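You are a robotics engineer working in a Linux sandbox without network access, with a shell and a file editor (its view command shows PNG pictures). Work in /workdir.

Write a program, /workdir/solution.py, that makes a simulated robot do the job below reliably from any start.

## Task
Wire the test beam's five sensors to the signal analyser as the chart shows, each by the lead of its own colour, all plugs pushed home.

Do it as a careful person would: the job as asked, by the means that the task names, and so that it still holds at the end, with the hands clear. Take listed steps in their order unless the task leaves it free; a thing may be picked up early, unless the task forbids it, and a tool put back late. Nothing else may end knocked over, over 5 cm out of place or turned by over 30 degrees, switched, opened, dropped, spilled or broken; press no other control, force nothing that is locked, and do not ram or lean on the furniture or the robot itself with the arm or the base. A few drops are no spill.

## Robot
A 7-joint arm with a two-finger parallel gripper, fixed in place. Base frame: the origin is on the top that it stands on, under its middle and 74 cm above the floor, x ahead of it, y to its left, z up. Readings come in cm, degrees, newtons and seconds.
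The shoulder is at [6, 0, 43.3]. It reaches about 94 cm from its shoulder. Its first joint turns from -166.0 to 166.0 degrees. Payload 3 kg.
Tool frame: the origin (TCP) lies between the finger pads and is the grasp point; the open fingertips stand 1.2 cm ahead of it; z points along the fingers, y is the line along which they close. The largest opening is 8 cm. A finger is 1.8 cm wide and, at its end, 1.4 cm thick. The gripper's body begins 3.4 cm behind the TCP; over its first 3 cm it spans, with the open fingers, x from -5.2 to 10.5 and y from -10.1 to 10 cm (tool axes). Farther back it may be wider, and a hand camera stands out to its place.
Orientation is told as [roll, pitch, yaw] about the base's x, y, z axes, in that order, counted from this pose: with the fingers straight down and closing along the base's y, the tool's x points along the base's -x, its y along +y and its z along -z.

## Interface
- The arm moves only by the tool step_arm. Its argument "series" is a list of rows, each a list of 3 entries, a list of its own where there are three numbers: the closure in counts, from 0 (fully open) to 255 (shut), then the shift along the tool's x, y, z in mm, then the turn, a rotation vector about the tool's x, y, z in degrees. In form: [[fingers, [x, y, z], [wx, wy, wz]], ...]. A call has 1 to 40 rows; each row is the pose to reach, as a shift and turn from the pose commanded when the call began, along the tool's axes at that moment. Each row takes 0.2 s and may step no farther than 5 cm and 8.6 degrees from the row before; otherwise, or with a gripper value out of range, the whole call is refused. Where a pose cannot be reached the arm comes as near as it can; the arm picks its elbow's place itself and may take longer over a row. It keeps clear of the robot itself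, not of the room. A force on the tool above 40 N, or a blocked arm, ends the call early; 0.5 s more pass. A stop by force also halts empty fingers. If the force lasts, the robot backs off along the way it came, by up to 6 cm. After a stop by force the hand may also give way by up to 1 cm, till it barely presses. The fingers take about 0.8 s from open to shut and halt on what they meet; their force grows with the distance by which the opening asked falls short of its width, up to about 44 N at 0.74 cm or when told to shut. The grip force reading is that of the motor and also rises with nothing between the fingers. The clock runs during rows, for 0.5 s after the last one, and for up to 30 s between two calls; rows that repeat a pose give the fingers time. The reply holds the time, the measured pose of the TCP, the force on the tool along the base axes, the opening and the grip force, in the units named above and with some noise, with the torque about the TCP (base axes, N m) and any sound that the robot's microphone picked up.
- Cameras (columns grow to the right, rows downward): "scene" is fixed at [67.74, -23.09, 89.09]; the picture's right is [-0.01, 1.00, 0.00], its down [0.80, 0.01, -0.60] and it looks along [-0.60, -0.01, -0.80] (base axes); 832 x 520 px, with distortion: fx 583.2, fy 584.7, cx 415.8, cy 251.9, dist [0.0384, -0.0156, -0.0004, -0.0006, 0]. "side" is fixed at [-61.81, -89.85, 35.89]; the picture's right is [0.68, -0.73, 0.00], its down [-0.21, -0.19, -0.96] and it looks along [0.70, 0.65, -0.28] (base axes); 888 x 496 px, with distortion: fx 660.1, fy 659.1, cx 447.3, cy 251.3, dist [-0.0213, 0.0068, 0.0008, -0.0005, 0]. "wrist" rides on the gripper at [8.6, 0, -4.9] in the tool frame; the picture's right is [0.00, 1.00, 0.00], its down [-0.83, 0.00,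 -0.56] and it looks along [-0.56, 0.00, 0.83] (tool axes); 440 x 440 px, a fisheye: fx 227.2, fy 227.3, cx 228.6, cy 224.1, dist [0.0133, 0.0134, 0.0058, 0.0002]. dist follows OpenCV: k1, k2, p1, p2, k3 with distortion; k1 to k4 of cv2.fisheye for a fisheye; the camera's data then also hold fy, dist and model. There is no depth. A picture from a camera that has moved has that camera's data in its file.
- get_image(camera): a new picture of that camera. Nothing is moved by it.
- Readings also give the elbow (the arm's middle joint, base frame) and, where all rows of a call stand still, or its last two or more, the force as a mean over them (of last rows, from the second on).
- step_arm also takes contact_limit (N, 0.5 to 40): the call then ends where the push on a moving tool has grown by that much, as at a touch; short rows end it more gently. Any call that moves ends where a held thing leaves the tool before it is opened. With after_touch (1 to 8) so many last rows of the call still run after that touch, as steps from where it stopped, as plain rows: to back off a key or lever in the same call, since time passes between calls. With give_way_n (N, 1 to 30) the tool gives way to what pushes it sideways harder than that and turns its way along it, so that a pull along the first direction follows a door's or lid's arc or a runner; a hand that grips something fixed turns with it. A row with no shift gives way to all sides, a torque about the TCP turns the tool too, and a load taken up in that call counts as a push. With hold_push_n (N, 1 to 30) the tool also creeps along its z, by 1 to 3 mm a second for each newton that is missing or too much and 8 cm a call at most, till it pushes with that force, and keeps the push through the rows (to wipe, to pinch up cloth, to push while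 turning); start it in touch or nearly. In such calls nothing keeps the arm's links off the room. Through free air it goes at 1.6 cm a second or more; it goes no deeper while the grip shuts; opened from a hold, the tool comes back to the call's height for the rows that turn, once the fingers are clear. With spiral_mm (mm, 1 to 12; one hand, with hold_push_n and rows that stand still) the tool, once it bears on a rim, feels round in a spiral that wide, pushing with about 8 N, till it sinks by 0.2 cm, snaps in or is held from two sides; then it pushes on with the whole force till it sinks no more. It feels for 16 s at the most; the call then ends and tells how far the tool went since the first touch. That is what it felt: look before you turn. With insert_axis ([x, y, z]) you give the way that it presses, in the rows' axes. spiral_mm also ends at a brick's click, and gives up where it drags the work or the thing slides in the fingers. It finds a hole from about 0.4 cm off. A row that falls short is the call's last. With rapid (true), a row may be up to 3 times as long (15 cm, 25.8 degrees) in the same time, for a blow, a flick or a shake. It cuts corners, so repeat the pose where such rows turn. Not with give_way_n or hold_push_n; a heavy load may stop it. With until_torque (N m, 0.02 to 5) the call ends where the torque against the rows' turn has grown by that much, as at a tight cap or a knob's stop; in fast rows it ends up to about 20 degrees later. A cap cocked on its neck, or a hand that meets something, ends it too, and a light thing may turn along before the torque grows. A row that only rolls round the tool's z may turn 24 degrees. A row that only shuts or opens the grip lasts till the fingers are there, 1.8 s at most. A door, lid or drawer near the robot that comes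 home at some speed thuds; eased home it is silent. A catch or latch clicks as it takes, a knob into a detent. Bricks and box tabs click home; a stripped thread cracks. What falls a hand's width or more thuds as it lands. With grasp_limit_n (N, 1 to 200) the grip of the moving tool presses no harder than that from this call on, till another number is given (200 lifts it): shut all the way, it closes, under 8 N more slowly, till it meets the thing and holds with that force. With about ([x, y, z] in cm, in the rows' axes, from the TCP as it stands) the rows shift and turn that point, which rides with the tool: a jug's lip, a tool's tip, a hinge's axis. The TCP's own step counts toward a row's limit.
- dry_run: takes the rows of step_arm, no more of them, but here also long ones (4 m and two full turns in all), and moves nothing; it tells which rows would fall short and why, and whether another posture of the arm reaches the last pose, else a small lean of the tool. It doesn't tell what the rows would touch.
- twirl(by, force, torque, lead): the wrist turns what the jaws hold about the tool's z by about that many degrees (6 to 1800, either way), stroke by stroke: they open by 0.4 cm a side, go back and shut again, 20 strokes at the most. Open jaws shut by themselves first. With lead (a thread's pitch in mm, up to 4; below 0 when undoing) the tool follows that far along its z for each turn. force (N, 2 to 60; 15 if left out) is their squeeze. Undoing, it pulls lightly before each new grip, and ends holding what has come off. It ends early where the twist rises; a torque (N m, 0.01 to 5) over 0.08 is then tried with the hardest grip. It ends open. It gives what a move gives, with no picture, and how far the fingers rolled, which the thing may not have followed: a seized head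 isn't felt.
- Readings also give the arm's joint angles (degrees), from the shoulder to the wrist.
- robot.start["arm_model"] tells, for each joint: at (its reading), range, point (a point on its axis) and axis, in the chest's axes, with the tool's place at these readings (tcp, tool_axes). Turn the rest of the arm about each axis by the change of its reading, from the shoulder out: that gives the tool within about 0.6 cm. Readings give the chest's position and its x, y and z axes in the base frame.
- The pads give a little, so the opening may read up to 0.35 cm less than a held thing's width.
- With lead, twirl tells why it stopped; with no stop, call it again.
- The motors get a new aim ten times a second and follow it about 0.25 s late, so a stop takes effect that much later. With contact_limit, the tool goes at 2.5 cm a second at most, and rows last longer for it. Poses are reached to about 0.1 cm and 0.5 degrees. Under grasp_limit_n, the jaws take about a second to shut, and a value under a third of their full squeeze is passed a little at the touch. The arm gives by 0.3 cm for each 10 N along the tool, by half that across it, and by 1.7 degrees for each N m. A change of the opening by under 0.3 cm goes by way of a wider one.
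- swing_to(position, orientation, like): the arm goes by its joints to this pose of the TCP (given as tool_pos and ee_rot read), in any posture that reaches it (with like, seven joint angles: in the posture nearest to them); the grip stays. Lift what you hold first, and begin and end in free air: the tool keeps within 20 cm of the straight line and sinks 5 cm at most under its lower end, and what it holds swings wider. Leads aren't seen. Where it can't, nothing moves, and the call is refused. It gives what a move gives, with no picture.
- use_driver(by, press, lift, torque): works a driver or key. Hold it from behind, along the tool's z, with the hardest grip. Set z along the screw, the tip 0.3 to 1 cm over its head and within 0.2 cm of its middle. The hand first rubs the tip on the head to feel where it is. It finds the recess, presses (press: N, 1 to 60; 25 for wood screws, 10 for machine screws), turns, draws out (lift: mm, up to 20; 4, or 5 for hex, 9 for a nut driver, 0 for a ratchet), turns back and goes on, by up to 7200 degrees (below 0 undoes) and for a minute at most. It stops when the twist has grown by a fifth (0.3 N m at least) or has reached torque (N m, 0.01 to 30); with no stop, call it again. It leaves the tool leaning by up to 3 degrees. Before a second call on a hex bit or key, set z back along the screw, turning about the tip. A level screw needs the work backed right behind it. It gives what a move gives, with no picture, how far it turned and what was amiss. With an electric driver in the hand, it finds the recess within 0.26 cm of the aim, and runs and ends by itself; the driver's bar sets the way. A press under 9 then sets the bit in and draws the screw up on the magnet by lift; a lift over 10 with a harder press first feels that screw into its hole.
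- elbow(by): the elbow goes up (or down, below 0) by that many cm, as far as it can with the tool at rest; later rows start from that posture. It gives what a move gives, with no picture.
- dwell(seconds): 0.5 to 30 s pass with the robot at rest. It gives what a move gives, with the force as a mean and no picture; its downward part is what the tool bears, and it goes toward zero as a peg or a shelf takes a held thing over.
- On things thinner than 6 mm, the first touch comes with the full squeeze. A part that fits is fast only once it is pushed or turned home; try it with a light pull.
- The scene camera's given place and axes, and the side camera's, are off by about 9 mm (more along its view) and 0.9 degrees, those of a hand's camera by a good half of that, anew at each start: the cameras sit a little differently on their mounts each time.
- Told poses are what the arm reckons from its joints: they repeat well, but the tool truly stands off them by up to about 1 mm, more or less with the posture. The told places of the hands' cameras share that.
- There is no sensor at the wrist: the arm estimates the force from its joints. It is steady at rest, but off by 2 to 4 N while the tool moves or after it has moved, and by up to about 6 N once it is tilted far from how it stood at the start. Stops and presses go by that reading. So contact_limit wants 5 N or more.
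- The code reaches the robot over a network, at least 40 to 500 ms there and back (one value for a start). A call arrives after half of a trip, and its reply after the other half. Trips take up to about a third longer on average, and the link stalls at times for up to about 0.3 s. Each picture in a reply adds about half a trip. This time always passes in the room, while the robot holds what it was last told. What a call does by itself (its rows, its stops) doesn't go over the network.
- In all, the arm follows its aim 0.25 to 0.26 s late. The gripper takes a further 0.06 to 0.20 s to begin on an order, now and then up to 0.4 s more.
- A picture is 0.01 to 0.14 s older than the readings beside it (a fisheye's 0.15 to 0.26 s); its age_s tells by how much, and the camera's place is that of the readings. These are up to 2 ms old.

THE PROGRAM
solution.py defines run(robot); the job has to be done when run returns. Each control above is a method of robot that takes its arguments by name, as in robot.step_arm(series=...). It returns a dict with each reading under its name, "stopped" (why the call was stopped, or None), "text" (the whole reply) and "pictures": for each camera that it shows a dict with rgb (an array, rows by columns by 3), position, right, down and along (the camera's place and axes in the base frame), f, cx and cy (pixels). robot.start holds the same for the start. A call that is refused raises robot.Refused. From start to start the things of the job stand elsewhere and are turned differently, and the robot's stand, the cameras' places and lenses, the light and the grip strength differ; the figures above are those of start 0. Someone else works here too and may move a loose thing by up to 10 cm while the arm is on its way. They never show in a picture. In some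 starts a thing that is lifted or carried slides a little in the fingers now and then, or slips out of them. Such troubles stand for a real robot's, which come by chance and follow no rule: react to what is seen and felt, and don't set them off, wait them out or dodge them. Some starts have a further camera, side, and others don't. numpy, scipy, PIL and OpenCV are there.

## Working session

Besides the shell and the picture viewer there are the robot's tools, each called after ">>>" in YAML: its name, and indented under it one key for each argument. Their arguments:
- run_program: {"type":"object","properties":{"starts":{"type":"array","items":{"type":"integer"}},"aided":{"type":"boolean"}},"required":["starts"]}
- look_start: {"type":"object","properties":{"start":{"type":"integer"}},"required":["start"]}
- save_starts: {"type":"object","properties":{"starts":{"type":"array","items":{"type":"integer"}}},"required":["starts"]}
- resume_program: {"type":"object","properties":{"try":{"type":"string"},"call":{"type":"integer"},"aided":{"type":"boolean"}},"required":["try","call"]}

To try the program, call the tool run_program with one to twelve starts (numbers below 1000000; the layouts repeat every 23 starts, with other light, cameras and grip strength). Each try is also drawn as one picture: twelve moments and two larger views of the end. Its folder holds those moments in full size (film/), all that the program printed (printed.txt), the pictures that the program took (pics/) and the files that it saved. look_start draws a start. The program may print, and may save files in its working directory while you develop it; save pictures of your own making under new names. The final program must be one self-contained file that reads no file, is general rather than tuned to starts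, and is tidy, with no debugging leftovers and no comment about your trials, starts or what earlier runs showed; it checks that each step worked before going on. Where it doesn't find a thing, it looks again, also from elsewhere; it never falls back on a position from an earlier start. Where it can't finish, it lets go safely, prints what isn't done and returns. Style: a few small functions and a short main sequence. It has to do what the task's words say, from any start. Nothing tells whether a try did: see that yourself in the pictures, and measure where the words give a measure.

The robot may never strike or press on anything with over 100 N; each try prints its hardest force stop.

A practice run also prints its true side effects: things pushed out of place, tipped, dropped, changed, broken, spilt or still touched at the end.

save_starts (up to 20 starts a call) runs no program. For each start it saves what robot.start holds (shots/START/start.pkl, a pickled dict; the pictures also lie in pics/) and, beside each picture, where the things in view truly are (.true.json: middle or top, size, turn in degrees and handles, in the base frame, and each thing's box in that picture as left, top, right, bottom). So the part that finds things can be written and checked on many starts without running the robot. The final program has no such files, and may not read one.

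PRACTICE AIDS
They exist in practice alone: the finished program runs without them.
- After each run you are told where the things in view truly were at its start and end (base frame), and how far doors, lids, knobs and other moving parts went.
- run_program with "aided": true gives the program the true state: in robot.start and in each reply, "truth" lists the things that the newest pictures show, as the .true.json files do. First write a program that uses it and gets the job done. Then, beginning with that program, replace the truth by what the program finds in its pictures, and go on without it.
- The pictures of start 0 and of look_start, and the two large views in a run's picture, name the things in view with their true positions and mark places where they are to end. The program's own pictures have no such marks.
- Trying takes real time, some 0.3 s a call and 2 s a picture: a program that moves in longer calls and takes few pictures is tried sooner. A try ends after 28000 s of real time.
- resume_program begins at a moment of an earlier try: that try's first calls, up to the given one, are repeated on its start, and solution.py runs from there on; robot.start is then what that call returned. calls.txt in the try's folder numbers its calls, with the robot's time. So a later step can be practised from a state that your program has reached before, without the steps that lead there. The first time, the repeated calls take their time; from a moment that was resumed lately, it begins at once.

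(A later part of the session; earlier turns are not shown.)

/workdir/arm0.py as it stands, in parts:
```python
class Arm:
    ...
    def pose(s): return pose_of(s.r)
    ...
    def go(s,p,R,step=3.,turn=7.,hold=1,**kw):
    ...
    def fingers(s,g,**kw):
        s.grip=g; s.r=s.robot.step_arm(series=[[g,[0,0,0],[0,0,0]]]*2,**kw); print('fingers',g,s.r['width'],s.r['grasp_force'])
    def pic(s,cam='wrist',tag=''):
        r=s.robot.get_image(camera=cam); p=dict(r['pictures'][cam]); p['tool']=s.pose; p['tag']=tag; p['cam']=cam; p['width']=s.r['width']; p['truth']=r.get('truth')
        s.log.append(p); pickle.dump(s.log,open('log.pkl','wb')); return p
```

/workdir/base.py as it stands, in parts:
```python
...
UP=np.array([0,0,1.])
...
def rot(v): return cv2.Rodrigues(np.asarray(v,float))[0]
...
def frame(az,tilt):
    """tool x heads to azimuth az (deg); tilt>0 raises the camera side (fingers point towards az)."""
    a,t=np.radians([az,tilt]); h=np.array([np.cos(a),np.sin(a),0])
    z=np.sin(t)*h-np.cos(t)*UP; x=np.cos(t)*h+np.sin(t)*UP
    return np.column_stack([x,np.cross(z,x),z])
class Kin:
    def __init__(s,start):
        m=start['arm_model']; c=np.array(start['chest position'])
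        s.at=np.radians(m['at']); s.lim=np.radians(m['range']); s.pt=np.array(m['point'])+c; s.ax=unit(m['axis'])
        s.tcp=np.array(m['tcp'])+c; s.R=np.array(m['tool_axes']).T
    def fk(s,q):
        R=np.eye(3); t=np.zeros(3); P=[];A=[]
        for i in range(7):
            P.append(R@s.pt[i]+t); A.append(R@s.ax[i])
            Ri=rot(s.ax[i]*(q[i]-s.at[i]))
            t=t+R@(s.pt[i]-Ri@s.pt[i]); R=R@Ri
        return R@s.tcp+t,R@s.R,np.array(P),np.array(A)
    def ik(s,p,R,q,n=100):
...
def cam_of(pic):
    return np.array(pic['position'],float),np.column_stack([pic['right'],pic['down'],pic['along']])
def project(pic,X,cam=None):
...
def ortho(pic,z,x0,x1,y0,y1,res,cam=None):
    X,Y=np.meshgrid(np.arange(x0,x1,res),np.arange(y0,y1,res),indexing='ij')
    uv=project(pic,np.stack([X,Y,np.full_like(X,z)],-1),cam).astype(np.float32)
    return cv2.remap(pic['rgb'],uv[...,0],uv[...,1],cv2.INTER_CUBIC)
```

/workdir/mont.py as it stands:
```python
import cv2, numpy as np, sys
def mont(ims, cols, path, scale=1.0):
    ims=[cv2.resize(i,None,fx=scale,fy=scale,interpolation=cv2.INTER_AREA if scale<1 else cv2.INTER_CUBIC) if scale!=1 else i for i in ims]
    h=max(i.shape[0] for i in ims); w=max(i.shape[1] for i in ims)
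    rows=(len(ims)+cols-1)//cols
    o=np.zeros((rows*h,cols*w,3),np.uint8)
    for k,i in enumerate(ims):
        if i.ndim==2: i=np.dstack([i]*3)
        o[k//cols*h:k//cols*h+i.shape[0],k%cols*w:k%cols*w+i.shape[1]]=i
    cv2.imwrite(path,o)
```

>>> run_program:
  starts: [0]

```text
start 0: the program ran to its end; ended at 21 s after 10 calls; force stops 0; side effects: none; picture: runs/004_start0/film.png
truly, at the start (base frame, cm): red lead middle [-7.1, -31.8, 0.3]; red plug middle [-8.8, -18.9, 0.7], turned 180.0 degrees; red plug middle [-4.8, -18.9, 0.7], turned 0.0 degrees; yellow lead middle [9.3, -60.9, 0.3]; yellow plug middle [-3.6, -62.9, 0.7], turned -90.0 degrees; yellow plug middle [-3.6, -58.9, 0.7], turned 90.0 degrees; green lead middle [0.0, -31.9, 0.3]; green plug middle [-2.0, -18.9, 0.7], turned 180.0 degrees; green plug middle [1.9, -18.9, 0.7], turned 0.0 degrees; blue lead middle [11.5, -51.8, 0.3]; blue plug middle [-1.1, -55.0, 0.7], turned -85.0 degrees; blue plug middle [-1.5, -51.0, 0.7], turned 96.0 degrees; white lead middle [7.1, -33.2, 0.3]; white plug middle [5.0, -20.2, 0.7], turned 180.0 degrees; white plug middle [8.9, -20.3, 0.7], turned 0.0 degrees
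truly, at the end (base frame, cm): red lead middle [-7.1, -31.8, 0.3]; red plug middle [-8.8, -18.9, 0.7], turned 180.0 degrees; red plug middle [-4.8, -18.9, 0.7], turned 0.0 degrees; yellow lead middle [9.3, -60.9, 0.3]; yellow plug middle [-3.6, -62.9, 0.7], turned -90.0 degrees; yellow plug middle [-3.6, -58.9, 0.7], turned 90.0 degrees; green lead middle [0.0, -31.9, 0.3]; green plug middle [-2.0, -18.9, 0.7], turned 180.0 degrees; green plug middle [1.9, -18.9, 0.7], turned 0.0 degrees; blue lead middle [11.5, -51.8, 0.3]; blue plug middle [-1.1, -55.0, 0.7], turned -85.0 degrees; blue plug middle [-1.5, -51.0, 0.7], turned 96.0 degrees; white lead middle [7.1, -33.2, 0.3]; white plug middle [5.0, -20.2, 0.7], turned 180.0 degrees; white plug middle [8.9, -20.3, 0.7], turned 0.0 degrees; desk lamp switch middle [-13.3, -91.3, 4.2], slid to -0.0 (shut 0.0, open 0.2)
truly, parts that move: desk lamp switch slides from 0 (shut) to 2 (open) mm: -0 at the start, -0 to -0 on the way, -0 at the end
go [-22. -53.  12.] err [ 0.05 -0.01 -0.02] 0.2 q [-109.4, 38.7, -7.8, 114.2, 10.5, 27.6, -77.9] F [0.2, 0.6, -0.2] None t 2.2
fingers 210 1.46 0.0
go [-22. -53.  12.] err [-0.02  0.    0.04] 0.3 q [-128.5, 39.0, 10.0, 113.6, -13.1, 28.6, -152.2] F [-0.6, 0.9, -1.2] None t 7.7
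go [-22. -53.  12.] err [ 0.09 -0.03 -0.09] 5.9 q [-163.7, 53.9, 46.7, 110.0, -59.3, 43.5, -208.7] F [-0.8, 0.7, 0.3] None t 11.1
go [-22. -53.  12.] err [0.02 0.02 0.  ] 0.5 q [-134.4, 40.0, 15.7, 113.2, -20.0, 29.7, -104.4] F [0.0, 1.9, 0.5] None t 16.0
go [-22. -53.  12.] err [-0.01 -0.03  0.02] 0.3 q [-105.8, 39.1, -11.3, 113.9, 15.2, 28.0, 8.8] F [-1.2, 1.0, -1.0] None t 20.8
```

```bash
cd /workdir; cat > v2.py <<'E'
from base import *
from mont import mont
L=pickle.load(open('runs/004_start0/log.pkl','rb'))
ims=[]
for p,ax in [(L[0],0),(L[1],1)]:
    t,R=p['tool']; res=.04
    U,Z=np.meshgrid(np.arange(-16,16,res),np.arange(-26,4,res))
    X=t+U[...,None]*R[:,ax]+Z[...,None]*R[:,2]
    uv=project(p,X).astype(np.float32); o=cv2.remap(p['rgb'],uv[...,0],uv[...,1],cv2.INTER_CUBIC)[...,::-1].copy()
    for u in range(-16,16,2): cv2.line(o,(int((u+16)/res),0),(int((u+16)/res),2000),(0,200,200),1); cv2.putText(o,str(u),(int((u+16)/res),12),0,.5,(0,0,255),1)
    for z in range(-26,4,2): cv2.line(o,(0,int((z+26)/res)),(2000,int((z+26)/res)),(0,200,200),1); cv2.putText(o,str(z),(0,int((z+26)/res)),0,.5,(0,0,255),1)
    ims.append(o); print(R.T@(p['position']-t))
mont(ims,2,'v/a.png')
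E
python3 v2.py
```

```text
[  0.34294709 -54.36650655 -23.72036999]
[ 54.10617441   0.28098356 -24.13362879]
```

View /workdir/v/a.png

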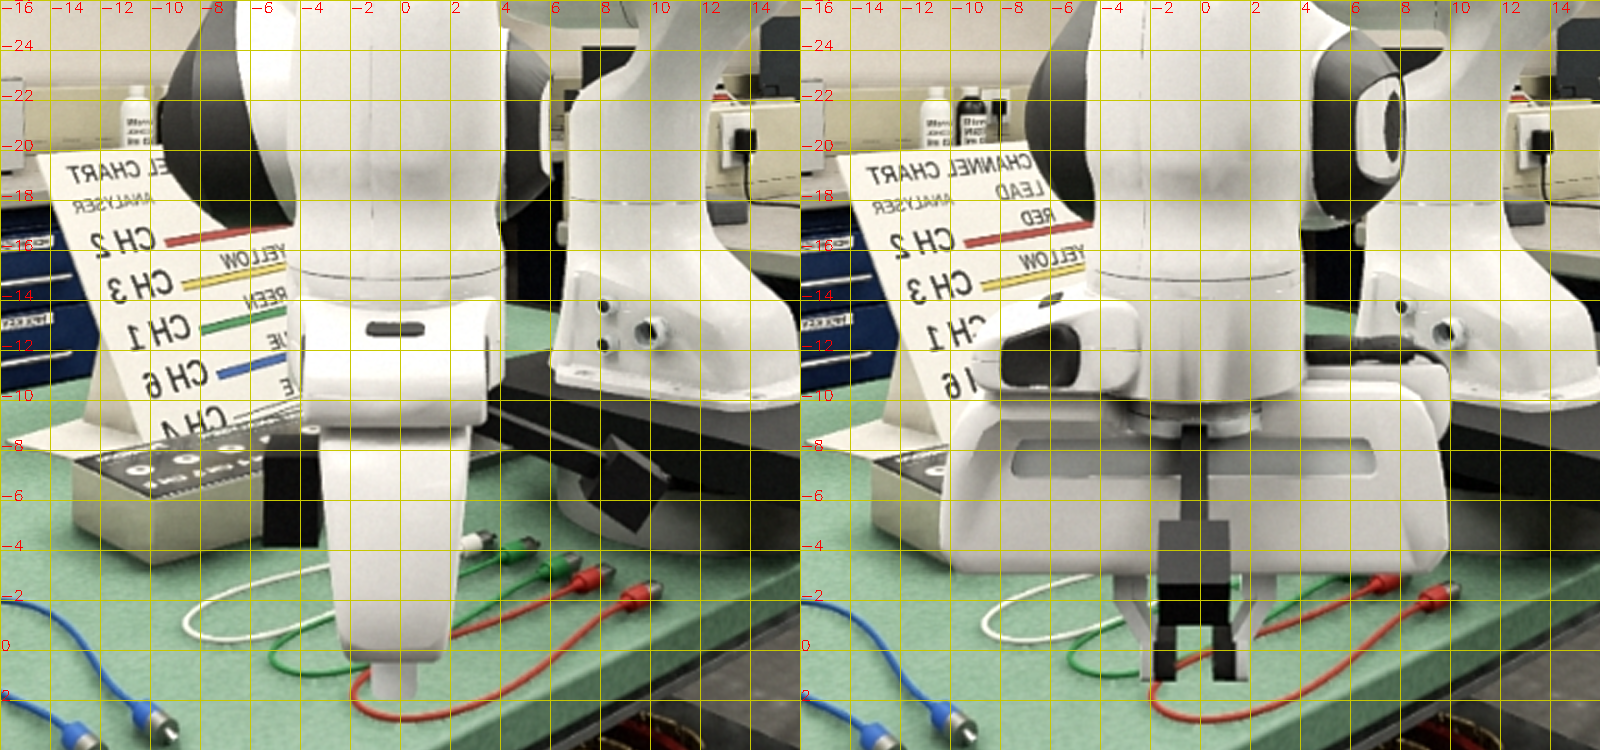

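```bash
cd /workdir; cat > t2.py <<'E'
from base import *
d=pickle.load(open(f'shots/0/start.pkl','rb')); K=Kin(d)
rng=np.random.default_rng(0)
def seg(a,b,r,n=4): return [(a+(b-a)*t,r) for t in np.linspace(0,1,n)]
def spheres(q):
    p,R,P,A=K.fk(q); z=R[:,2]; w=P[4]; f=A[4]; s=A[5]
    S=seg(P[3]-6*A[3],P[3]+6*A[3],6,3)+seg(w-31*f,w-21*f,6,3)+seg(w-20*f+8*s,w-4*f+8*s,3,5)+seg(w-3*s,w+7*s,5.2,3)+seg(p-24*z,p-12*z,4.5)
    for y in (-8,-4,0,4,8): S+=[(p+R@[0,y,-5.7],2.4),(p+R@[0,y,-9],2.8)]
    S+=[(p+R@[9,0,-6.2],2)]
    return np.array([a for a,b in S]),np.array([b for a,b in S])
def box(C,lo,hi): return np.linalg.norm(np.maximum(0,np.maximum(lo-C,C-hi)),axis=1)
def clear(q):
    C,r=spheres(q)
    pl=(box(C,np.array([-18.5,-13.7,7]),np.array([15,20.5,10]))-r).min()
    base=(box(C[6:],np.array([6,0,10]),np.array([6,0,43]))-7-r[6:]).min()
    n=np.array([-.866,0,.5]); u=np.array([.5,0,.866]); L=np.column_stack([u,[0,1,0],n])
    ch=(box((C-[36,-14,0])@L,np.array([0,-21,-5]),np.array([30.5,21,0]))-r).min()
    return pl,base,ch,(C[:,2]-r).min()
for y in [-36,-24,-16,-8,2,14]:
  for az in [-90,-60,-45,-30,-15,0,15,30,45,60,180,210,240]:
    best=[]
    for k in range(14):
        q0=np.radians([np.degrees(np.arctan2(y,25))+rng.uniform(-60,60),rng.uniform(0,60),rng.uniform(-60,60),150,rng.uniform(-90,90),rng.uniform(30,100),rng.uniform(-200,110)])
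        q,ok=K.ik(np.array([22.5,y,7.7]),frame(az,-45),q0,40)
        if ok:
            c=clear(q); m=np.degrees(np.minimum(q-K.lim[:,0],K.lim[:,1]-q).min())
            best.append((min(min(c),3)+min(m,10)*.1,np.round(c,1),np.degrees(q).round()))
    if best:
        b=max(best,key=lambda b:b[0])
        if b[1].min()>-.5: print(y,az,len(best),b[1],b[2])
E
time python3 t2.py
```

```text
-36 -90 8 [24.  31.5  9.4  3.7] [ -46.   44.  -24.  119.   32.   70. -186.]
-36 -60 8 [24.8 28.7  7.4  3.7] [ -97.   48.   32.  117.  -28.   71. -163.]
-36 -45 10 [22.9 27.6  7.1  3.7] [ -92.   47.   30.  118.  -34.   72. -170.]
-36 -30 13 [20.6 26.8  7.1  3.7] [ -75.   41.   16.  122.  -34.   66. -181.]
-36 -15 14 [18.3 24.6  4.7  3.7] [ -72.   40.   16.  125.  -43.   64. -185.]
-36 0 13 [16.1 22.   3.3  3.7] [ -78.   40.   23.  129.  -58.   64. -185.]
-36 15 11 [14.1 19.7  3.6  3.7] [ -76.   38.   23.  133.  -70.   61. -188.]
-36 30 11 [12.8 17.6  4.5  3.7] [-115.   61.   57.  138. -102.   91. -190.]
-36 45 14 [11.5 16.4  6.   3.7] [ -15.   39.  -35.  142.  -79.   24. -191.]
-36 60 14 [11.1 16.   7.2  3.7] [ -53.   31.   -1.  145. -110.   43. -186.]
-36 180 11 [12.1 19.5 18.6  3.7] [ -27.   45.  -45.  144.  110.   72. -166.]
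-36 210 9 [15.1 23.  17.4  3.7] [ -87.   35.    9.  136.   59.   45. -165.]
-36 240 10 [19.5 26.9 13.4  3.7] [ -78.   38.    2.  128.   35.   56. -167.]
-24 -90 8 [12.  19.9  8.2  3.7] [ -54.   32.   -8.  141.   30.   53. -181.]
-24 -60 8 [14.4 22.1  7.2  3.7] [-105.   45.   40.  138.  -33.   61. -152.]
-24 -45 9 [14.4 23.3  6.   3.7] [ -48.   33.   -4.  140.   -4.   53. -184.]
-24 -30 14 [13.4 20.6  4.5  3.7] [ -89.   40.   34.  138.  -43.   63. -164.]
-24 -15 13 [11.6 19.   3.6  3.7] [ -27.   33.  -15.  144.  -16.   47. -193.]
-24 0 11 [ 9.5 16.6  3.2  3.7] [-108.   59.   56.  141.  -77.   88. -163.]
-24 15 14 [ 7.2 14.4  3.6  3.7] [ -43.   30.    2.  148.  -55.   47. -182.]
-24 30 14 [ 4.9 12.5  4.5  3.7] [ -55.   30.   13.  150.  -74.   51. -178.]
-24 45 12 [2.9 9.9 6.  3.7] [ -18.   30.  -18.  154.  -80.   36. -179.]
-24 60 14 [1.8 9.2 7.2 3.7] [  -2.   33.  -31.  155.  -98.   29. -170.]
-24 180 12 [ 2.   9.1 18.6  3.7] [ -46.   30.  -22.  159.  115.   58. -182.]
-24 210 11 [ 3.3 10.5 14.7  3.7] [-140.   50.   46.  160.    7.   11. -134.]
-24 240 11 [ 7.5 15.3 10.9  3.7] [-145.   60.   49.  148.  -39.   41. -115.]
-16 -90 10 [ 4.2 12.4  8.2  3.7] [-107.   38.   36.  155.  -11.   37. -148.]
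-16 -60 9 [ 7.6 16.8  7.2  3.7] [ -90.   36.   31.  150.  -21.   47. -156.]
-16 -45 6 [ 8.7 17.6  6.   3.7] [ -97.   41.   40.  148.  -38.   56. -151.]
-16 -30 13 [ 9.5 17.   4.5  3.7] [ -29.   30.   -9.  151.   -2.   45. -186.]
-16 -15 13 [ 9.6 14.9  3.6  3.7] [ -60.   31.   19.  150.  -36.   50. -169.]
-16 0 14 [ 9.3 12.6  3.2  3.7] [ -34.   28.    1.  153.  -34.   44. -179.]
-16 15 14 [ 7.1 10.3  3.6  3.7] [ -49.   30.   16.  154.  -56.   50. -171.]
-16 30 14 [4.8 8.1 4.5 3.7] [ -19.   28.   -7.  157.  -58.   40. -177.]
-16 45 13 [2.6 6.2 6.  3.7] [ 67.  64. -40. 161.  63.  29.  94.]
-16 60 14 [0.7 4.5 7.2 3.7] [  -3.   29.  -17.  161.  -88.   36. -168.]
-16 180 12 [ 0.6  3.1 18.6  3.7] [ -83.   29.   12.  166.  123.   46. -202.]
-16 240 9 [ 0.1  7.8 10.9  3.7] [-121.   40.   40.  162.    7.   22. -147.]
-8 -60 9 [1.2 9.9 7.2 3.7] [ -89.   37.   34.  159.  -23.   38. -147.]
-8 -45 7 [ 3.3 12.   6.   3.7] [ -18.   28.  -10.  157.   25.   42. -189.]
-8 -30 8 [ 5.5 13.   4.5  3.7] [ -54.   30.   19.  157.  -18.   42. -165.]
-8 -15 11 [ 7.6 12.6  3.6  3.7] [ -40.   28.   12.  157.  -21.   42. -170.]
-8 0 13 [ 9.3 11.1  3.2  3.7] [ -46.   30.   20.  157.  -39.   46. -164.]
-8 15 14 [7.1 8.9 3.6 3.7] [ -13.   27.   -1.  159.  -32.   39. -176.]
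-8 30 13 [4.8 6.6 4.5 3.7] [ -17.   27.    5.  160.  -50.   41. -170.]
-8 45 14 [2.6 4.3 6.  3.7] [ -17.   28.    8.  161.  -65.   44. -167.]
-8 60 14 [0.7 2.2 7.2 3.7] [   9.   28.  -11.  164.  -71.   36. -168.]
2 -60 12 [0.7 3.4 7.2 3.7] [   4.   28.  -12.  163.   64.   44. -196.]
2 -45 6 [2.6 5.8 6.  3.7] [ -19.   27.    9.  163.   37.   35. -184.]
2 -30 9 [4.8 8.  4.5 3.7] [  13.   28.  -12.  160.   42.   42. -194.]
2 -15 10 [ 7.1 10.1  3.6  3.7] [  25.   29.  -18.  159.   36.   43. -196.]
2 0 10 [ 9.3 11.2  3.2  3.7] [   3.   27.    2.  160.    4.   38. -180.]
2 15 9 [ 7.1 11.1  3.6  3.7] [ -23.   31.   23.  159.  -32.   43. -161.]
2 30 14 [ 4.8 10.   4.5  3.7] [ -33.   35.   34.  157.  -50.   52. -154.]
2 45 13 [2.6 7.9 6.4 3.7] [  11.   27.    5.  161.  -36.   39. -171.]
2 60 12 [0.7 5.6 7.2 3.7] [ -15.   32.   28.  160.  -63.   52. -159.]
14 -60 13 [0.7 3.7 7.9 3.7] [ -12.   30.   25.  162.   81.   30. -191.]
14 -45 14 [2.6 5.4 6.  3.7] [  37.   28.  -14.  159.   78.   49. -192.]
14 -30 10 [4.8 7.4 4.7 3.7] [  63.   34.  -33.  156.   73.   60. -195.]
14 -15 12 [7.1 9.7 5.  3.7] [  36.   28.   -8.  155.   49.   45. -187.]
14 0 11 [ 9.3 12.   6.7  3.7] [  68.   34.  -31.  152.   53.   56. -197.]
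14 15 7 [ 7.3 14.2  8.8  3.7] [  22.   29.    9.  154.   11.   42. -175.]
14 30 6 [ 5.2 15.9  8.2  3.7] [  38.   29.   -1.  152.    8.   44. -181.]
14 45 12 [ 3.  16.3  8.6  3.7] [  -3.   37.   34.  150.  -36.   52. -156.]
14 60 14 [ 0.9 15.   9.4  3.7] [  12.   33.   26.  151.  -37.   51. -163.]
real	0m5.223s
user	0m5.210s
sys	0m0.065s
```

```bash
cd /workdir; cat > t3.py <<'E'
from base import *
from scipy.optimize import least_squares
from scipy import ndimage as ni
L=[p for p in pickle.load(open('runs/003_start0/log.pkl','rb')) if p['cam']=='wrist'][4:]
def holes(p,z,x0,x1,y0,y1):
    o=ortho(p,z,x0,x1,y0,y1,.05).astype(np.float32).max(2)
    g=lambda s: cv2.GaussianBlur(o,(0,0),s/.05)
    r=(g(.4)-g(.15))
    k=np.zeros((41,41),np.float32); Y,X=np.mgrid[-20:21,-20:21]*.05; rr=np.hypot(X,Y)
    ring=np.min([ni.shift(g(.1),(10*np.sin(a),10*np.cos(a)),order=0) for a in np.arange(8)*np.pi/4],0)
    s=ring-g(.1)
    pk=np.argwhere((s==ni.maximum_filter(s,30))&(s>25))
    out=[]
    for i,j in pk:
        w=np.maximum(r[i-6:i+7,j-6:j+7],0)
        if w.shape==(13,13):
            c=np.array(ni.center_of_mass(w))-6+[i,j]; out.append([x0+c[0]*.05,y0+c[1]*.05,z])
    return np.array(out)
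nom=np.array([[23,-16-4*i,5.2] for i in range(6)]+[[22.5,-6+4.8*i,5.6] for i in range(5)])
obs=[]
for k,p in enumerate(L):
    H=holes(p,5.3,20,26,-40,18); print(k,H[:,:2].round(2).tolist() if len(H) else '')
    for h in H:
        d=np.linalg.norm(nom[:,:2]-h[:2],axis=1)
        if d.min()<1.8: obs.append((k,d.argmin(),project(p,h)))
def cam(p,x):
    t,R=p['tool']; c,C=cam_of(p); return c+R@x[:3],R@rot(x[3:6])@R.T@C
def res(x):
    X=x[6:].reshape(-1,3)
    return np.concatenate([project(L[k],X[i],cam(L[k],x))-uv for k,i,uv in obs]+[x[:3]/.5*.3,x[3:6]/.01*.3])
s=least_squares(res,np.r_[np.zeros(6),nom.ravel()],loss='soft_l1',f_scale=.5)
print(s.x[:3],np.degrees(s.x[3:6]),s.x[6:].reshape(-1,3).round(2),np.abs(s.fun).mean(),len(obs))
E
python3 t3.py
```

```text
0 [[23.26, -5.73], [23.31, -16.44], [23.45, -20.47], [23.56, -24.46], [23.66, -28.48], [23.82, -32.51], [23.93, -36.54]]
1 [[22.67, -16.56], [22.78, -20.59], [22.87, -24.6], [22.98, -28.62], [23.08, -32.64], [23.18, -36.65]]
2 
3 [[22.95, -16.61], [23.05, -20.65], [23.14, -24.69], [23.24, -28.72], [23.33, -32.75], [23.43, -36.8]]
4 [[22.59, -6.2], [22.6, -1.26], [22.97, -16.64], [23.06, -20.69], [23.16, -24.76], [23.25, -28.82], [23.34, -32.89], [23.44, -36.95]]
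5 [[22.65, -6.51], [22.66, -1.59], [22.69, 3.35], [22.69, 8.25], [22.69, 13.17], [23.06, -16.75], [23.15, -20.81], [23.25, -24.88], [23.35, -28.94], [23.44, -33.02], [23.55, -37.1]]
6 [[22.77, -6.86], [22.77, -1.92], [22.77, 3.01], [22.79, 7.94], [22.78, 12.86], [23.22, -16.95], [23.31, -21.04], [23.43, -25.14], [23.52, -29.23], [23.64, -33.3], [25.29, 14.8]]
[0.18516015 0.15674884 0.38518851] [-0.35329335  0.07023324 -0.04119216] [[ 22.9  -16.31   5.23]
 [ 23.   -20.32   5.22]
 [ 23.09 -24.32   5.21]
 [ 23.19 -28.32   5.2 ]
 [ 23.29 -32.32   5.19]
 [ 23.37 -36.32   5.19]
 [ 22.47  -6.23   5.68]
 [ 22.48  -1.44   5.74]
 [ 22.48   3.33   5.86]
 [ 22.49   8.1    5.85]
 [ 22.48  12.83   5.93]] 0.0921680952412093 48
```

```bash
cd /workdir; cat >> t3.py <<'E'
p=L[2]; res=.015
o=ortho(p,.7,-7,4,-23,-15,res,cam(p,s.x))[...,::-1].copy()
for y in np.arange(-23,-15,.5): cv2.line(o,(int((y+23)/res),0),(int((y+23)/res),2000),(0,200,200),1); cv2.putText(o,str(y),(int((y+23)/res),12+12*(int(y*2)%2)),0,.35,(0,0,255),1)
cv2.imwrite('v/a.png',o)
E
python3 t3.py >/dev/null
cat > e1.py <<'E'
TH=45
def plug(a,c,az,sock,azi,tag):
    h=np.array([np.cos(np.radians(az)),np.sin(np.radians(az)),0]); R=frame(az,TH)
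    along=-0.55
    contact=np.array([c[0],c[1],0])+along*h
    tcp=contact-0.21*h+UP*1.56
    a.fingers(175)
    a.go(tcp+UP*12-h*4,R)
    a.go(tcp+UP*3-h*1,R); a.pic(tag=tag+' pre')
    a.go(tcp,R,step=1,contact_limit=8); a.go(tcp,R); a.pic(tag=tag+' open')
    a.fingers(255); a.pic(tag=tag+' shut')
    p,Rm=a.pose
    tip=Rm.T@(np.array([c[0],c[1],.7])+2.3*h-p); axis=Rm.T@h
    print('tip',tip,axis)
    a.go(tcp+UP*10-h*5,R); a.pic(tag=tag+' lifted')
    p0=a.pose[0]; p1=np.array([sock[0]-4,min(sock[1],-15)-3,20])
    for f in (.25,.5,.75,1):
        a.go(p0+(p1-p0)*f+UP*3*np.sin(f*np.pi),frame(az+(azi-az)*f,TH*max(1-4*f,0)-20*max(0,4*f-3)))
        if f in (.5,1): a.pic('scene',tag+' way')
    Ri=frame(azi,TH-90)
    print('axis',Ri@axis)
    a.go(sock+UP*5-Ri@tip,Ri)
    a.go(sock+UP*.6-Ri@tip,Ri,step=1);a.go(sock+UP*.6-Ri@tip,Ri,step=1); a.pic(tag=tag+' hover'); a.pic('scene',tag+' hover')
    a.go(sock-UP*1.5-Ri@tip,Ri,step=.2,contact_limit=12); print(a.r['text']); a.pic(tag=tag+' touch')
    p,Rm=a.pose; print('tip at',p+Rm@tip-sock)
    a.r=a.robot.step_arm(series=[[255,[0,0,0],[0,0,0]]]*10,hold_push_n=20,spiral_mm=4,insert_axis=axis.tolist()); print(a.r['text'])
    p,Rm=a.pose; print('tip at',p+Rm@tip-sock); a.pic(tag=tag+' in')
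    a.fingers(180); a.pic(tag=tag+' released')
    a.go(p-Rm[:,2]*6,Rm); a.pic(tag=tag+' back')
    a.go(p+UP*16,frame(azi,-20)); a.pic('scene',tag+' after');a.pic('side',tag+' after')
def run(robot):
    a=Arm(robot)
    a.go([0,-40,22],frame(120,10))
    plug(a,[8.9,-20.3],90,np.array([23.19,-28.32,5.2]),300,'w1')
    a.go([15,-35,28],frame(200,0));a.go([10,-35,25],frame(120,10)); a.pic(); a.pic('scene');a.pic('side')
E
cat base.py arm0.py e1.py > solution.py
```

```text
(no output)
```

View /workdir/v/a.png

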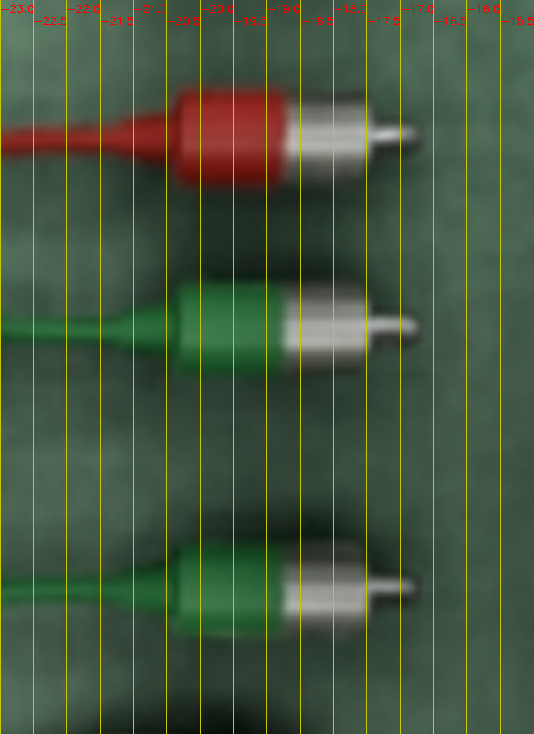

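>>> run_program:
  starts: [0]
  aided: true

```text
start 0: the program ran to its end; ended at 67 s after 39 calls; force stops 2, the hardest at 47 N; side effects: none; picture: runs/005_start0/film.png
truly, at the start (base frame, cm): red lead middle [-7.1, -31.8, 0.3]; red plug middle [-8.8, -18.9, 0.7], turned 180.0 degrees; red plug middle [-4.8, -18.9, 0.7], turned 0.0 degrees; yellow lead middle [9.3, -60.9, 0.3]; yellow plug middle [-3.6, -62.9, 0.7], turned -90.0 degrees; yellow plug middle [-3.6, -58.9, 0.7], turned 90.0 degrees; green lead middle [0.0, -31.9, 0.3]; green plug middle [-2.0, -18.9, 0.7], turned 180.0 degrees; green plug middle [1.9, -18.9, 0.7], turned 0.0 degrees; blue lead middle [11.5, -51.8, 0.3]; blue plug middle [-1.1, -55.0, 0.7], turned -85.0 degrees; blue plug middle [-1.5, -51.0, 0.7], turned 96.0 degrees; white lead middle [7.1, -33.2, 0.3]; white plug middle [5.0, -20.2, 0.7], turned 180.0 degrees; white plug middle [8.9, -20.3, 0.7], turned 0.0 degrees
truly, at the end (base frame, cm): red lead middle [-7.1, -31.8, 0.3]; red plug middle [-8.8, -18.9, 0.7], turned 180.0 degrees; red plug middle [-4.8, -18.9, 0.7], turned 0.0 degrees; yellow lead middle [9.3, -60.9, 0.3]; yellow plug middle [-3.6, -62.9, 0.7], turned -90.0 degrees; yellow plug middle [-3.6, -58.9, 0.7], turned 90.0 degrees; green lead middle [0.0, -31.9, 0.3]; green plug middle [-2.0, -18.9, 0.7], turned 180.0 degrees; green plug middle [1.9, -18.9, 0.7], turned 0.0 degrees; blue lead middle [11.5, -51.8, 0.3]; blue plug middle [-1.1, -55.0, 0.7], turned -85.0 degrees; blue plug middle [-1.5, -51.0, 0.7], turned 96.0 degrees; white lead middle [7.1, -33.2, 0.3]; white plug middle [5.0, -20.2, 0.7], turned 180.0 degrees; white plug middle [8.9, -20.3, 0.7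], turned 0.0 degrees; signal analyser middle [23.2, -26.3, 2.6], turned -89.0 degrees
.9, -90.4, 168.2, 65.6, 27.5, -133.6] F [1.5, 1.1, -1.2] None t 21.3
go [ 16.6 -30.   20. ] err [ 0.03 -0.01 -0.03] 0.3 q [41.3, 19.2, -97.6, 166.9, 51.9, 24.6, -173.2] F [-1.2, -0.8, -1.1] None t 24.0
go [ 19.2 -31.3  20. ] err [-0.05  0.03  0.05] 0.1 q [11.7, 12.8, -74.5, 153.2, 15.3, 44.7, -197.4] F [-0.5, 1.1, -1.5] None t 26.6
axis [ 0.01490767 -0.02309974 -0.99962201]
go [ 24.2 -30.5  14. ] err [ 0.03 -0.02 -0.05] 0.1 q [-13.9, 38.3, -43.0, 129.2, 25.6, 72.3, -200.2] F [-0.4, 1.7, -0.8] None t 28.4
go [ 24.2 -30.5   9.6] err [-0.01 -0.05  0.05] 0.3 q [-19.7, 43.0, -36.2, 127.1, 26.8, 68.0, -200.4] F [-0.9, 1.8, 0.2] None t 30.3
go [ 24.2 -30.5   9.6] err [-0.02  0.06  0.03] 0.2 q [-19.7, 42.9, -36.2, 127.2, 27.1, 68.0, -200.2] F [-0.4, 1.5, 0.6] None t 31.3
go [ 24.2 -30.5   7.5] err [ 0.03  0.01 -0.03] 0.2 q [-23.8, 44.9, -31.9, 125.8, 26.5, 65.6, -199.3] F [0.4, 1.7, 0.1] None t 34.7
t: 34.7
tool_pos: [24.27, -30.45, 7.51]
ee_rot: [-0.1, -45.0, 119.9]
force: [0.4, 1.7, 0.1]
wrist_torque: [-0.08, -0.09, 0.36]
width: 0.0
grasp_force: 33.7
joint angles: [-23.8, 44.9, -31.9, 125.8, 26.5, 65.6, -199.3]
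elbow: [29.22, -15.0, 60.8]
joints allow a turn about the tool's z of: [340.0, -70.0]
chest position: [0.01, -0.01, 43.3]
chest axes: [[1.0, 0.0, 0.0], [0.0, 1.0, 0.0], [0.0, 0.0, 1.0]]
stops so far: 2, the hardest at 47 N
tip at [ 0.0376326   0.01681944 -1.52640932]
t: 52.9
tool_pos: [24.05, -31.15, 6.67]
ee_rot: [0.0, -45.0, 116.1]
force: [3.1, 2.1, 3.0]
mean force: [-0.12, 1.36, 6.66]
wrist_torque: [-0.17, 0.01, 0.25]
width: 0.0
grasp_force: 33.9
joint angles: [-28.2, 45.5, -29.4, 124.4, 26.8, 65.3, -197.3]
elbow: [28.38, -16.61, 60.3]
joints allow a turn about the tool's z of: [340.0, -70.0]
the tool went since the first touch: [-0.28, -0.59, 0.0]
chest position: [0.01, -0.01, 43.3]
chest axes: [[1.0, 0.0, 0.0], [0.0, 1.0, 0.0], [0.0, 0.0, 1.0]]
stops so far: 2, the hardest at 47 N
tip at [-0.0447765  -0.62201398 -2.36661012]
fingers 180 2.4 0.0
go [ 25.9 -35.   10.9] err [-0.04  0.   -0.15] 0.1 q [-29.2, 43.2, -31.2, 118.2, 23.1, 72.8, -194.9] F [-0.6, 1.8, -3.2] None t 56.8
go [ 24.  -31.2  22.7] err [-0.05 -0.04  0.03] 0.5 q [-12.8, 2.0, -46.9, 149.5, 2.1, 49.3, -182.0] F [-0.3, 1.2, -2.7] None t 58.9
go [ 15 -35  28] err [ 0.    0.06 -0.05] 0.3 q [-42.6, -19.6, -36.8, 161.8, -20.3, 35.7, -80.8] F [0.0, 1.0, -0.3] None t 63.1
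go [ 10 -35  25] err [0.1  0.02 0.06] 0.3 q [-54.5, -10.1, -29.2, 158.3, -13.7, 40.4, -11.9] F [-0.5, 0.7, 0.4] None t 66.3
```

```bash
cd /workdir; head -12 runs/005_start0/printed.txt; cat > v1.py <<'E'
from base import *
from mont import mont
import sys
L=pickle.load(open(sys.argv[1]+'/log.pkl','rb'))
a,b=(int(sys.argv[2]),int(sys.argv[3])) if len(sys.argv)>2 else (0,999)
def im(p):
    i=p['rgb'][...,::-1].copy(); cv2.putText(i,p['tag'],(5,20),0,.6,(0,255,255),2); return i
W=[im(p) for p in L[a:b] if p['cam']=='wrist']; S=[im(p) for p in L[a:b] if p['cam']!='wrist']
print(len(L),len(W),len(S))
if W: mont(W,4,'v/a.png',.85)
if S: mont(S,2,'v/b.png',.8)
E
python3 v1.py runs/005_start0 0 4
```

```text
go [  0 -40  22] err [ 0.06 -0.03 -0.01] 0.0 q [-96.1, 3.4, -1.1, 149.9, -10.4, 35.1, -28.3] F [0.1, 0.7, 0.7] None t 2.6
fingers 175 2.5 0.0
go [  8.9 -25.1  13.6] err [ 0.01  0.03 -0.01] 0.1 q [-91.4, 19.0, 5.4, 150.0, 1.7, 55.9, 2.9] F [0.3, 0.2, -2.0] None t 6.5
go [  8.9 -22.1   4.6] err [-0.06  0.04 -0.02] 0.1 q [-91.2, 35.5, 4.7, 148.7, -0.1, 40.7, 3.8] F [0.5, -0.1, -1.2] None t 8.1
go [  8.9 -21.1   1.6] err [-0.07 -0.76  2.3 ] 0.2 q [-91.1, 36.8, 4.5, 148.4, -0.1, 39.7, 3.7] F [-1.8, 1.2, -2.9] stopped in row 2: the force on the tool passed its limit at 40 N (the readings are from after the stop); the commanded pose is now the measured one t 9.5
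go [  8.9 -21.1   1.6] err [ 0.07 -0.72  1.55] 5.2 q [-94.7, 37.7, 6.3, 149.4, 1.4, 35.7, -1.4] F [0.0, 1.4, -2.5] stopped in row 2: the force on the tool passed its limit at 47 N (the readings are from after the stop); the commanded pose is now the measured one t 10.5
fingers 255 0.0 33.5
tip [ 1.02935738 -0.15886529  4.39642869] [ 0.7262558  -0.00136055  0.6874232 ]
go [  8.9 -26.1  11.6] err [0.02 0.01 0.01] 0.5 q [-90.9, 23.5, 4.8, 147.3, 1.2, 54.0, 3.6] F [0.9, 2.2, -3.1] None t 13.8
go [ 11.5 -27.4  15.8] err [-0.01 -0.03  0.01] 0.3 q [19.7, 28.9, -74.5, 167.5, 82.4, 28.1, -96.9] F [0.0, 0.9, -0.6] None t 18.9
go [ 14.1 -28.7  18.8] err [ 0.02  0.03 -0.02] 0.2 q [35.0, 24.9, -90.4, 168.2, 65.6, 27.5, -133.6] F [1.5, 1.1, -1.2] None t 21.3
go [ 16.6 -30.   20. ] err [ 0.03 -0.01 -0.03] 0.3 q [41.3, 19.2, -97.6, 166.9, 51.9, 24.6, -173.2] F [-1.2, -0.8, -1.1] None t 24.0
17 4 0
```

View /workdir/v/a.png

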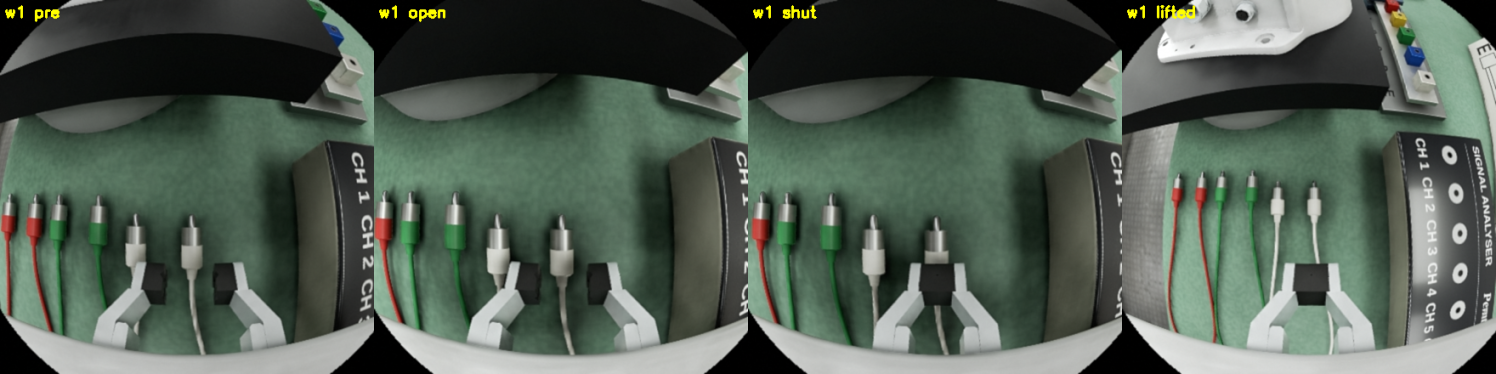

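```bash
cd /workdir; python3 - <<'E'
s=open('e1.py').read()
s=s.replace("plug(a,[8.9,-20.3]","plug(a,[5,-20.2]").replace("along=-0.55","along=-0.65").replace("+2.3*h","+2.25*h")
s=s.replace("""    p0=a.pose[0]; p1=np.array([sock[0]-4,min(sock[1],-15)-3,20])
    for f in (.25,.5,.75,1):
        a.go(p0+(p1-p0)*f+UP*3*np.sin(f*np.pi),frame(az+(azi-az)*f,TH*max(1-4*f,0)-20*max(0,4*f-3)))
        if f in (.5,1): a.pic('scene',tag+' way')
""","""    a.go([12,-36,17],frame(az,0)); a.pic('side',tag+' way')
    for f in (.5,1):
        a.go([12+4*f,-36,17],frame(az+(azi-az)*f,0)); a.pic('side',tag+' way')
    a.pic(tag=tag+' turned')
""")
open('e1.py','w').write(s)
E
cat base.py arm0.py e1.py > solution.py
```

```text
(no output)
```

>>> run_program:
  starts: [0]
  aided: true

```text
start 0: the program ran to its end; ended at 51 s after 40 calls; force stops 1, the hardest at 40 N; side effects: none; picture: runs/006_start0/film.png
truly, at the start (base frame, cm): red lead middle [-7.1, -31.8, 0.3]; red plug middle [-8.8, -18.9, 0.7], turned 180.0 degrees; red plug middle [-4.8, -18.9, 0.7], turned 0.0 degrees; yellow lead middle [9.3, -60.9, 0.3]; yellow plug middle [-3.6, -62.9, 0.7], turned -90.0 degrees; yellow plug middle [-3.6, -58.9, 0.7], turned 90.0 degrees; green lead middle [0.0, -31.9, 0.3]; green plug middle [-2.0, -18.9, 0.7], turned 180.0 degrees; green plug middle [1.9, -18.9, 0.7], turned 0.0 degrees; blue lead middle [11.5, -51.8, 0.3]; blue plug middle [-1.1, -55.0, 0.7], turned -85.0 degrees; blue plug middle [-1.5, -51.0, 0.7], turned 96.0 degrees; white lead middle [7.1, -33.2, 0.3]; white plug middle [5.0, -20.2, 0.7], turned 180.0 degrees; white plug middle [8.9, -20.3, 0.7], turned 0.0 degrees
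truly, at the end (base frame, cm): red lead middle [-7.1, -31.8, 0.3]; red plug middle [-8.8, -18.9, 0.7], turned 180.0 degrees; red plug middle [-4.8, -18.9, 0.7], turned 0.0 degrees; yellow lead middle [9.3, -60.9, 0.3]; yellow plug middle [-3.6, -62.9, 0.7], turned -90.0 degrees; yellow plug middle [-3.6, -58.9, 0.7], turned 90.0 degrees; green lead middle [0.0, -31.8, 0.3]; green plug middle [-2.0, -18.9, 0.7], turned 180.0 degrees; green plug middle [1.7, -18.9, 0.7], turned 3.0 degrees; blue lead middle [11.5, -51.8, 0.3]; blue plug middle [-1.1, -55.0, 0.7], turned -85.0 degrees; blue plug middle [-1.5, -51.0, 0.7], turned 96.0 degrees; white lead middle [19.3, -34.3, 2.8]; white plug middle [21.9, -29.3, 5.9], turned -54.0 degrees; white plug middle [11.5, -20.9, 0.7], turned -162.0 degrees; signal analyser middle [23.2, -26.3, 2.6], turned -89.0 degrees
-0.14  0.06  0.1 ] 0.3 q [-101.2, 35.5, 39.0, 132.2, -21.9, 68.9, -161.2] F [-0.8, 2.8, -2.2] None t 28.2
go [ 23.7 -29.2   9. ] err [ 0.06 -0.02 -0.09] 0.3 q [-98.7, 42.9, 35.3, 129.3, -26.3, 65.3, -159.0] F [-0.4, 1.5, -0.7] None t 30.1
go [ 23.7 -29.2   9. ] err [ 0.03 -0.05  0.06] 0.6 q [-98.7, 42.4, 35.4, 129.7, -26.6, 65.0, -159.0] F [-0.5, 1.6, -1.3] None t 31.1
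go [ 23.7 -29.2   6.9] err [0.09 0.03 1.57] 0.4 q [-98.4, 43.3, 34.9, 129.3, -26.7, 64.6, -158.8] F [0.2, 1.9, 1.3] stopped in row 5: the force on the tool changed by as much as was asked; the commanded pose now lies on the row's line, as far along as the tool got t 33.3
t: 33.3
tool_pos: [23.75, -29.17, 8.44]
ee_rot: [-0.3, -44.7, 120.2]
force: [0.2, 1.9, 1.3]
wrist_torque: [0.13, -0.13, -0.03]
width: 1.25
grasp_force: 44.0
joint angles: [-98.4, 43.3, 34.9, 129.3, -26.7, 64.6, -158.8]
elbow: [6.81, -27.0, 61.61]
joints allow a turn about the tool's z of: [340.0, -70.0]
chest position: [0.01, -0.01, 43.3]
chest axes: [[1.0, 0.0, 0.0], [0.0, 1.0, 0.0], [0.0, 0.0, 1.0]]
stopped in row 5: the force on the tool changed by as much as was asked; the commanded pose now lies on the row's line, as far along as the tool got
tip at [0.11108837 0.02125793 0.06667556]
t: 36.7
tool_pos: [23.76, -29.11, 8.35]
ee_rot: [0.2, -44.2, 118.0]
force: [-0.9, 1.7, -1.7]
mean force: [0.58, 4.03, 6.18]
wrist_torque: [-0.07, 0.18, 0.25]
width: 1.25
grasp_force: 44.2
joint angles: [-98.7, 43.0, 34.7, 129.9, -26.1, 63.3, -157.8]
elbow: [6.6, -26.9, 61.81]
joints allow a turn about the tool's z of: [340.0, -70.0]
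the tool went since the first touch: [0.03, 0.04, 0.02]
chest position: [0.01, -0.01, 43.3]
chest axes: [[1.0, 0.0, 0.0], [0.0, 1.0, 0.0], [0.0, 0.0, 1.0]]
stops so far: 1, the hardest at 40 N
stopped in row 10: the force on the tool passed its limit at 40 N (the readings are from after the stop); the commanded pose is now the measured one
tip at [ 0.14509005  0.0615035  -0.03197947]
fingers 180 2.35 0.0
go [ 25.7 -32.8  12.7] err [-0.01 -0.01 -0.01] 0.1 q [-98.6, 40.3, 37.4, 124.0, -22.1, 71.1, -160.1] F [0.8, 1.7, -2.7] None t 40.4
go [ 23.8 -29.1  24.4] err [ 0.08 -0.09  0.06] 0.3 q [-113.3, -6.7, 55.5, 152.5, 7.7, 51.8, -184.9] F [1.2, -0.6, -1.1] None t 42.5
go [ 15 -35  28] err [-0.03  0.02  0.  ] 0.2 q [-126.3, -26.5, 56.9, 160.5, 35.0, 40.3, -120.4] F [0.4, 0.5, -0.6] None t 46.8
go [ 10 -35  25] err [-0.05  0.05 -0.02] 0.2 q [-154.5, -33.8, 79.8, 156.0, 40.7, 49.5, -51.7] F [1.3, -0.8, 0.6] None t 50.0
```

```bash
cd /workdir; head -13 runs/006_start0/printed.txt;python3 v1.py runs/006_start0
```

```text
go [  0 -40  22] err [ 0.06 -0.03 -0.01] 0.0 q [-96.1, 3.4, -1.1, 149.9, -10.4, 35.1, -28.3] F [0.1, 0.7, 0.7] None t 2.6
fingers 175 2.5 0.0
go [  5.  -25.1  13.6] err [ 0.03  0.02 -0.02] 0.2 q [-94.0, 18.9, 2.2, 150.1, -2.4, 56.0, 0.6] F [0.4, 0.4, -2.2] None t 6.5
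go [  5.  -22.1   4.6] err [-0.03  0.06 -0.  ] 0.1 q [-94.0, 35.3, 1.5, 148.8, -4.1, 40.9, 1.8] F [0.6, 0.0, -1.2] None t 8.1
go [  5.  -21.1   1.6] err [ 0.   -0.22  0.44] 0.1 q [-93.5, 40.4, 0.9, 147.4, -4.1, 37.3, 1.8] F [0.0, 2.4, -1.6] stopped in row 5: the force on the tool changed by as much as was asked; the commanded pose now lies on the row's line, as far along as the tool got t 10.5
go [  5.  -21.1   1.6] err [ 0.03 -0.24  0.37] 0.6 q [-93.0, 40.6, 0.8, 147.3, -4.2, 37.3, 2.3] F [2.4, 0.2, 10.3] None t 11.5
fingers 255 1.25 44.6
tip [ 1.53635644 -0.03486126  2.94431547] [0.70587157 0.00123629 0.70833876]
go [  5.  -26.1  11.6] err [-0.08  0.11 -0.15] 0.1 q [-92.8, 23.8, 1.0, 147.2, -2.1, 54.1, 0.2] F [0.2, 0.6, -2.5] None t 14.7
go [ 12 -36  17] err [ 0.01 -0.1   0.03] 0.4 q [-84.5, 6.9, 3.5, 161.7, -1.4, 11.1, 10.5] F [-0.9, 1.8, -1.3] None t 17.2
go [ 14. -36.  17.] err [-0.05  0.02  0.  ] 0.4 q [-101.0, 7.8, 20.2, 160.7, -13.7, 12.2, -82.3] F [0.8, 0.9, -1.0] None t 21.4
go [ 16 -36  17] err [ 0.09  0.04 -0.01] 0.3 q [-122.3, 11.3, 40.7, 158.8, -30.2, 14.6, -173.0] F [1.1, 2.9, -0.2] None t 25.6
axis [-1.94293749e-03  8.92695231e-04 -9.99997714e-01]
19 11 8
```

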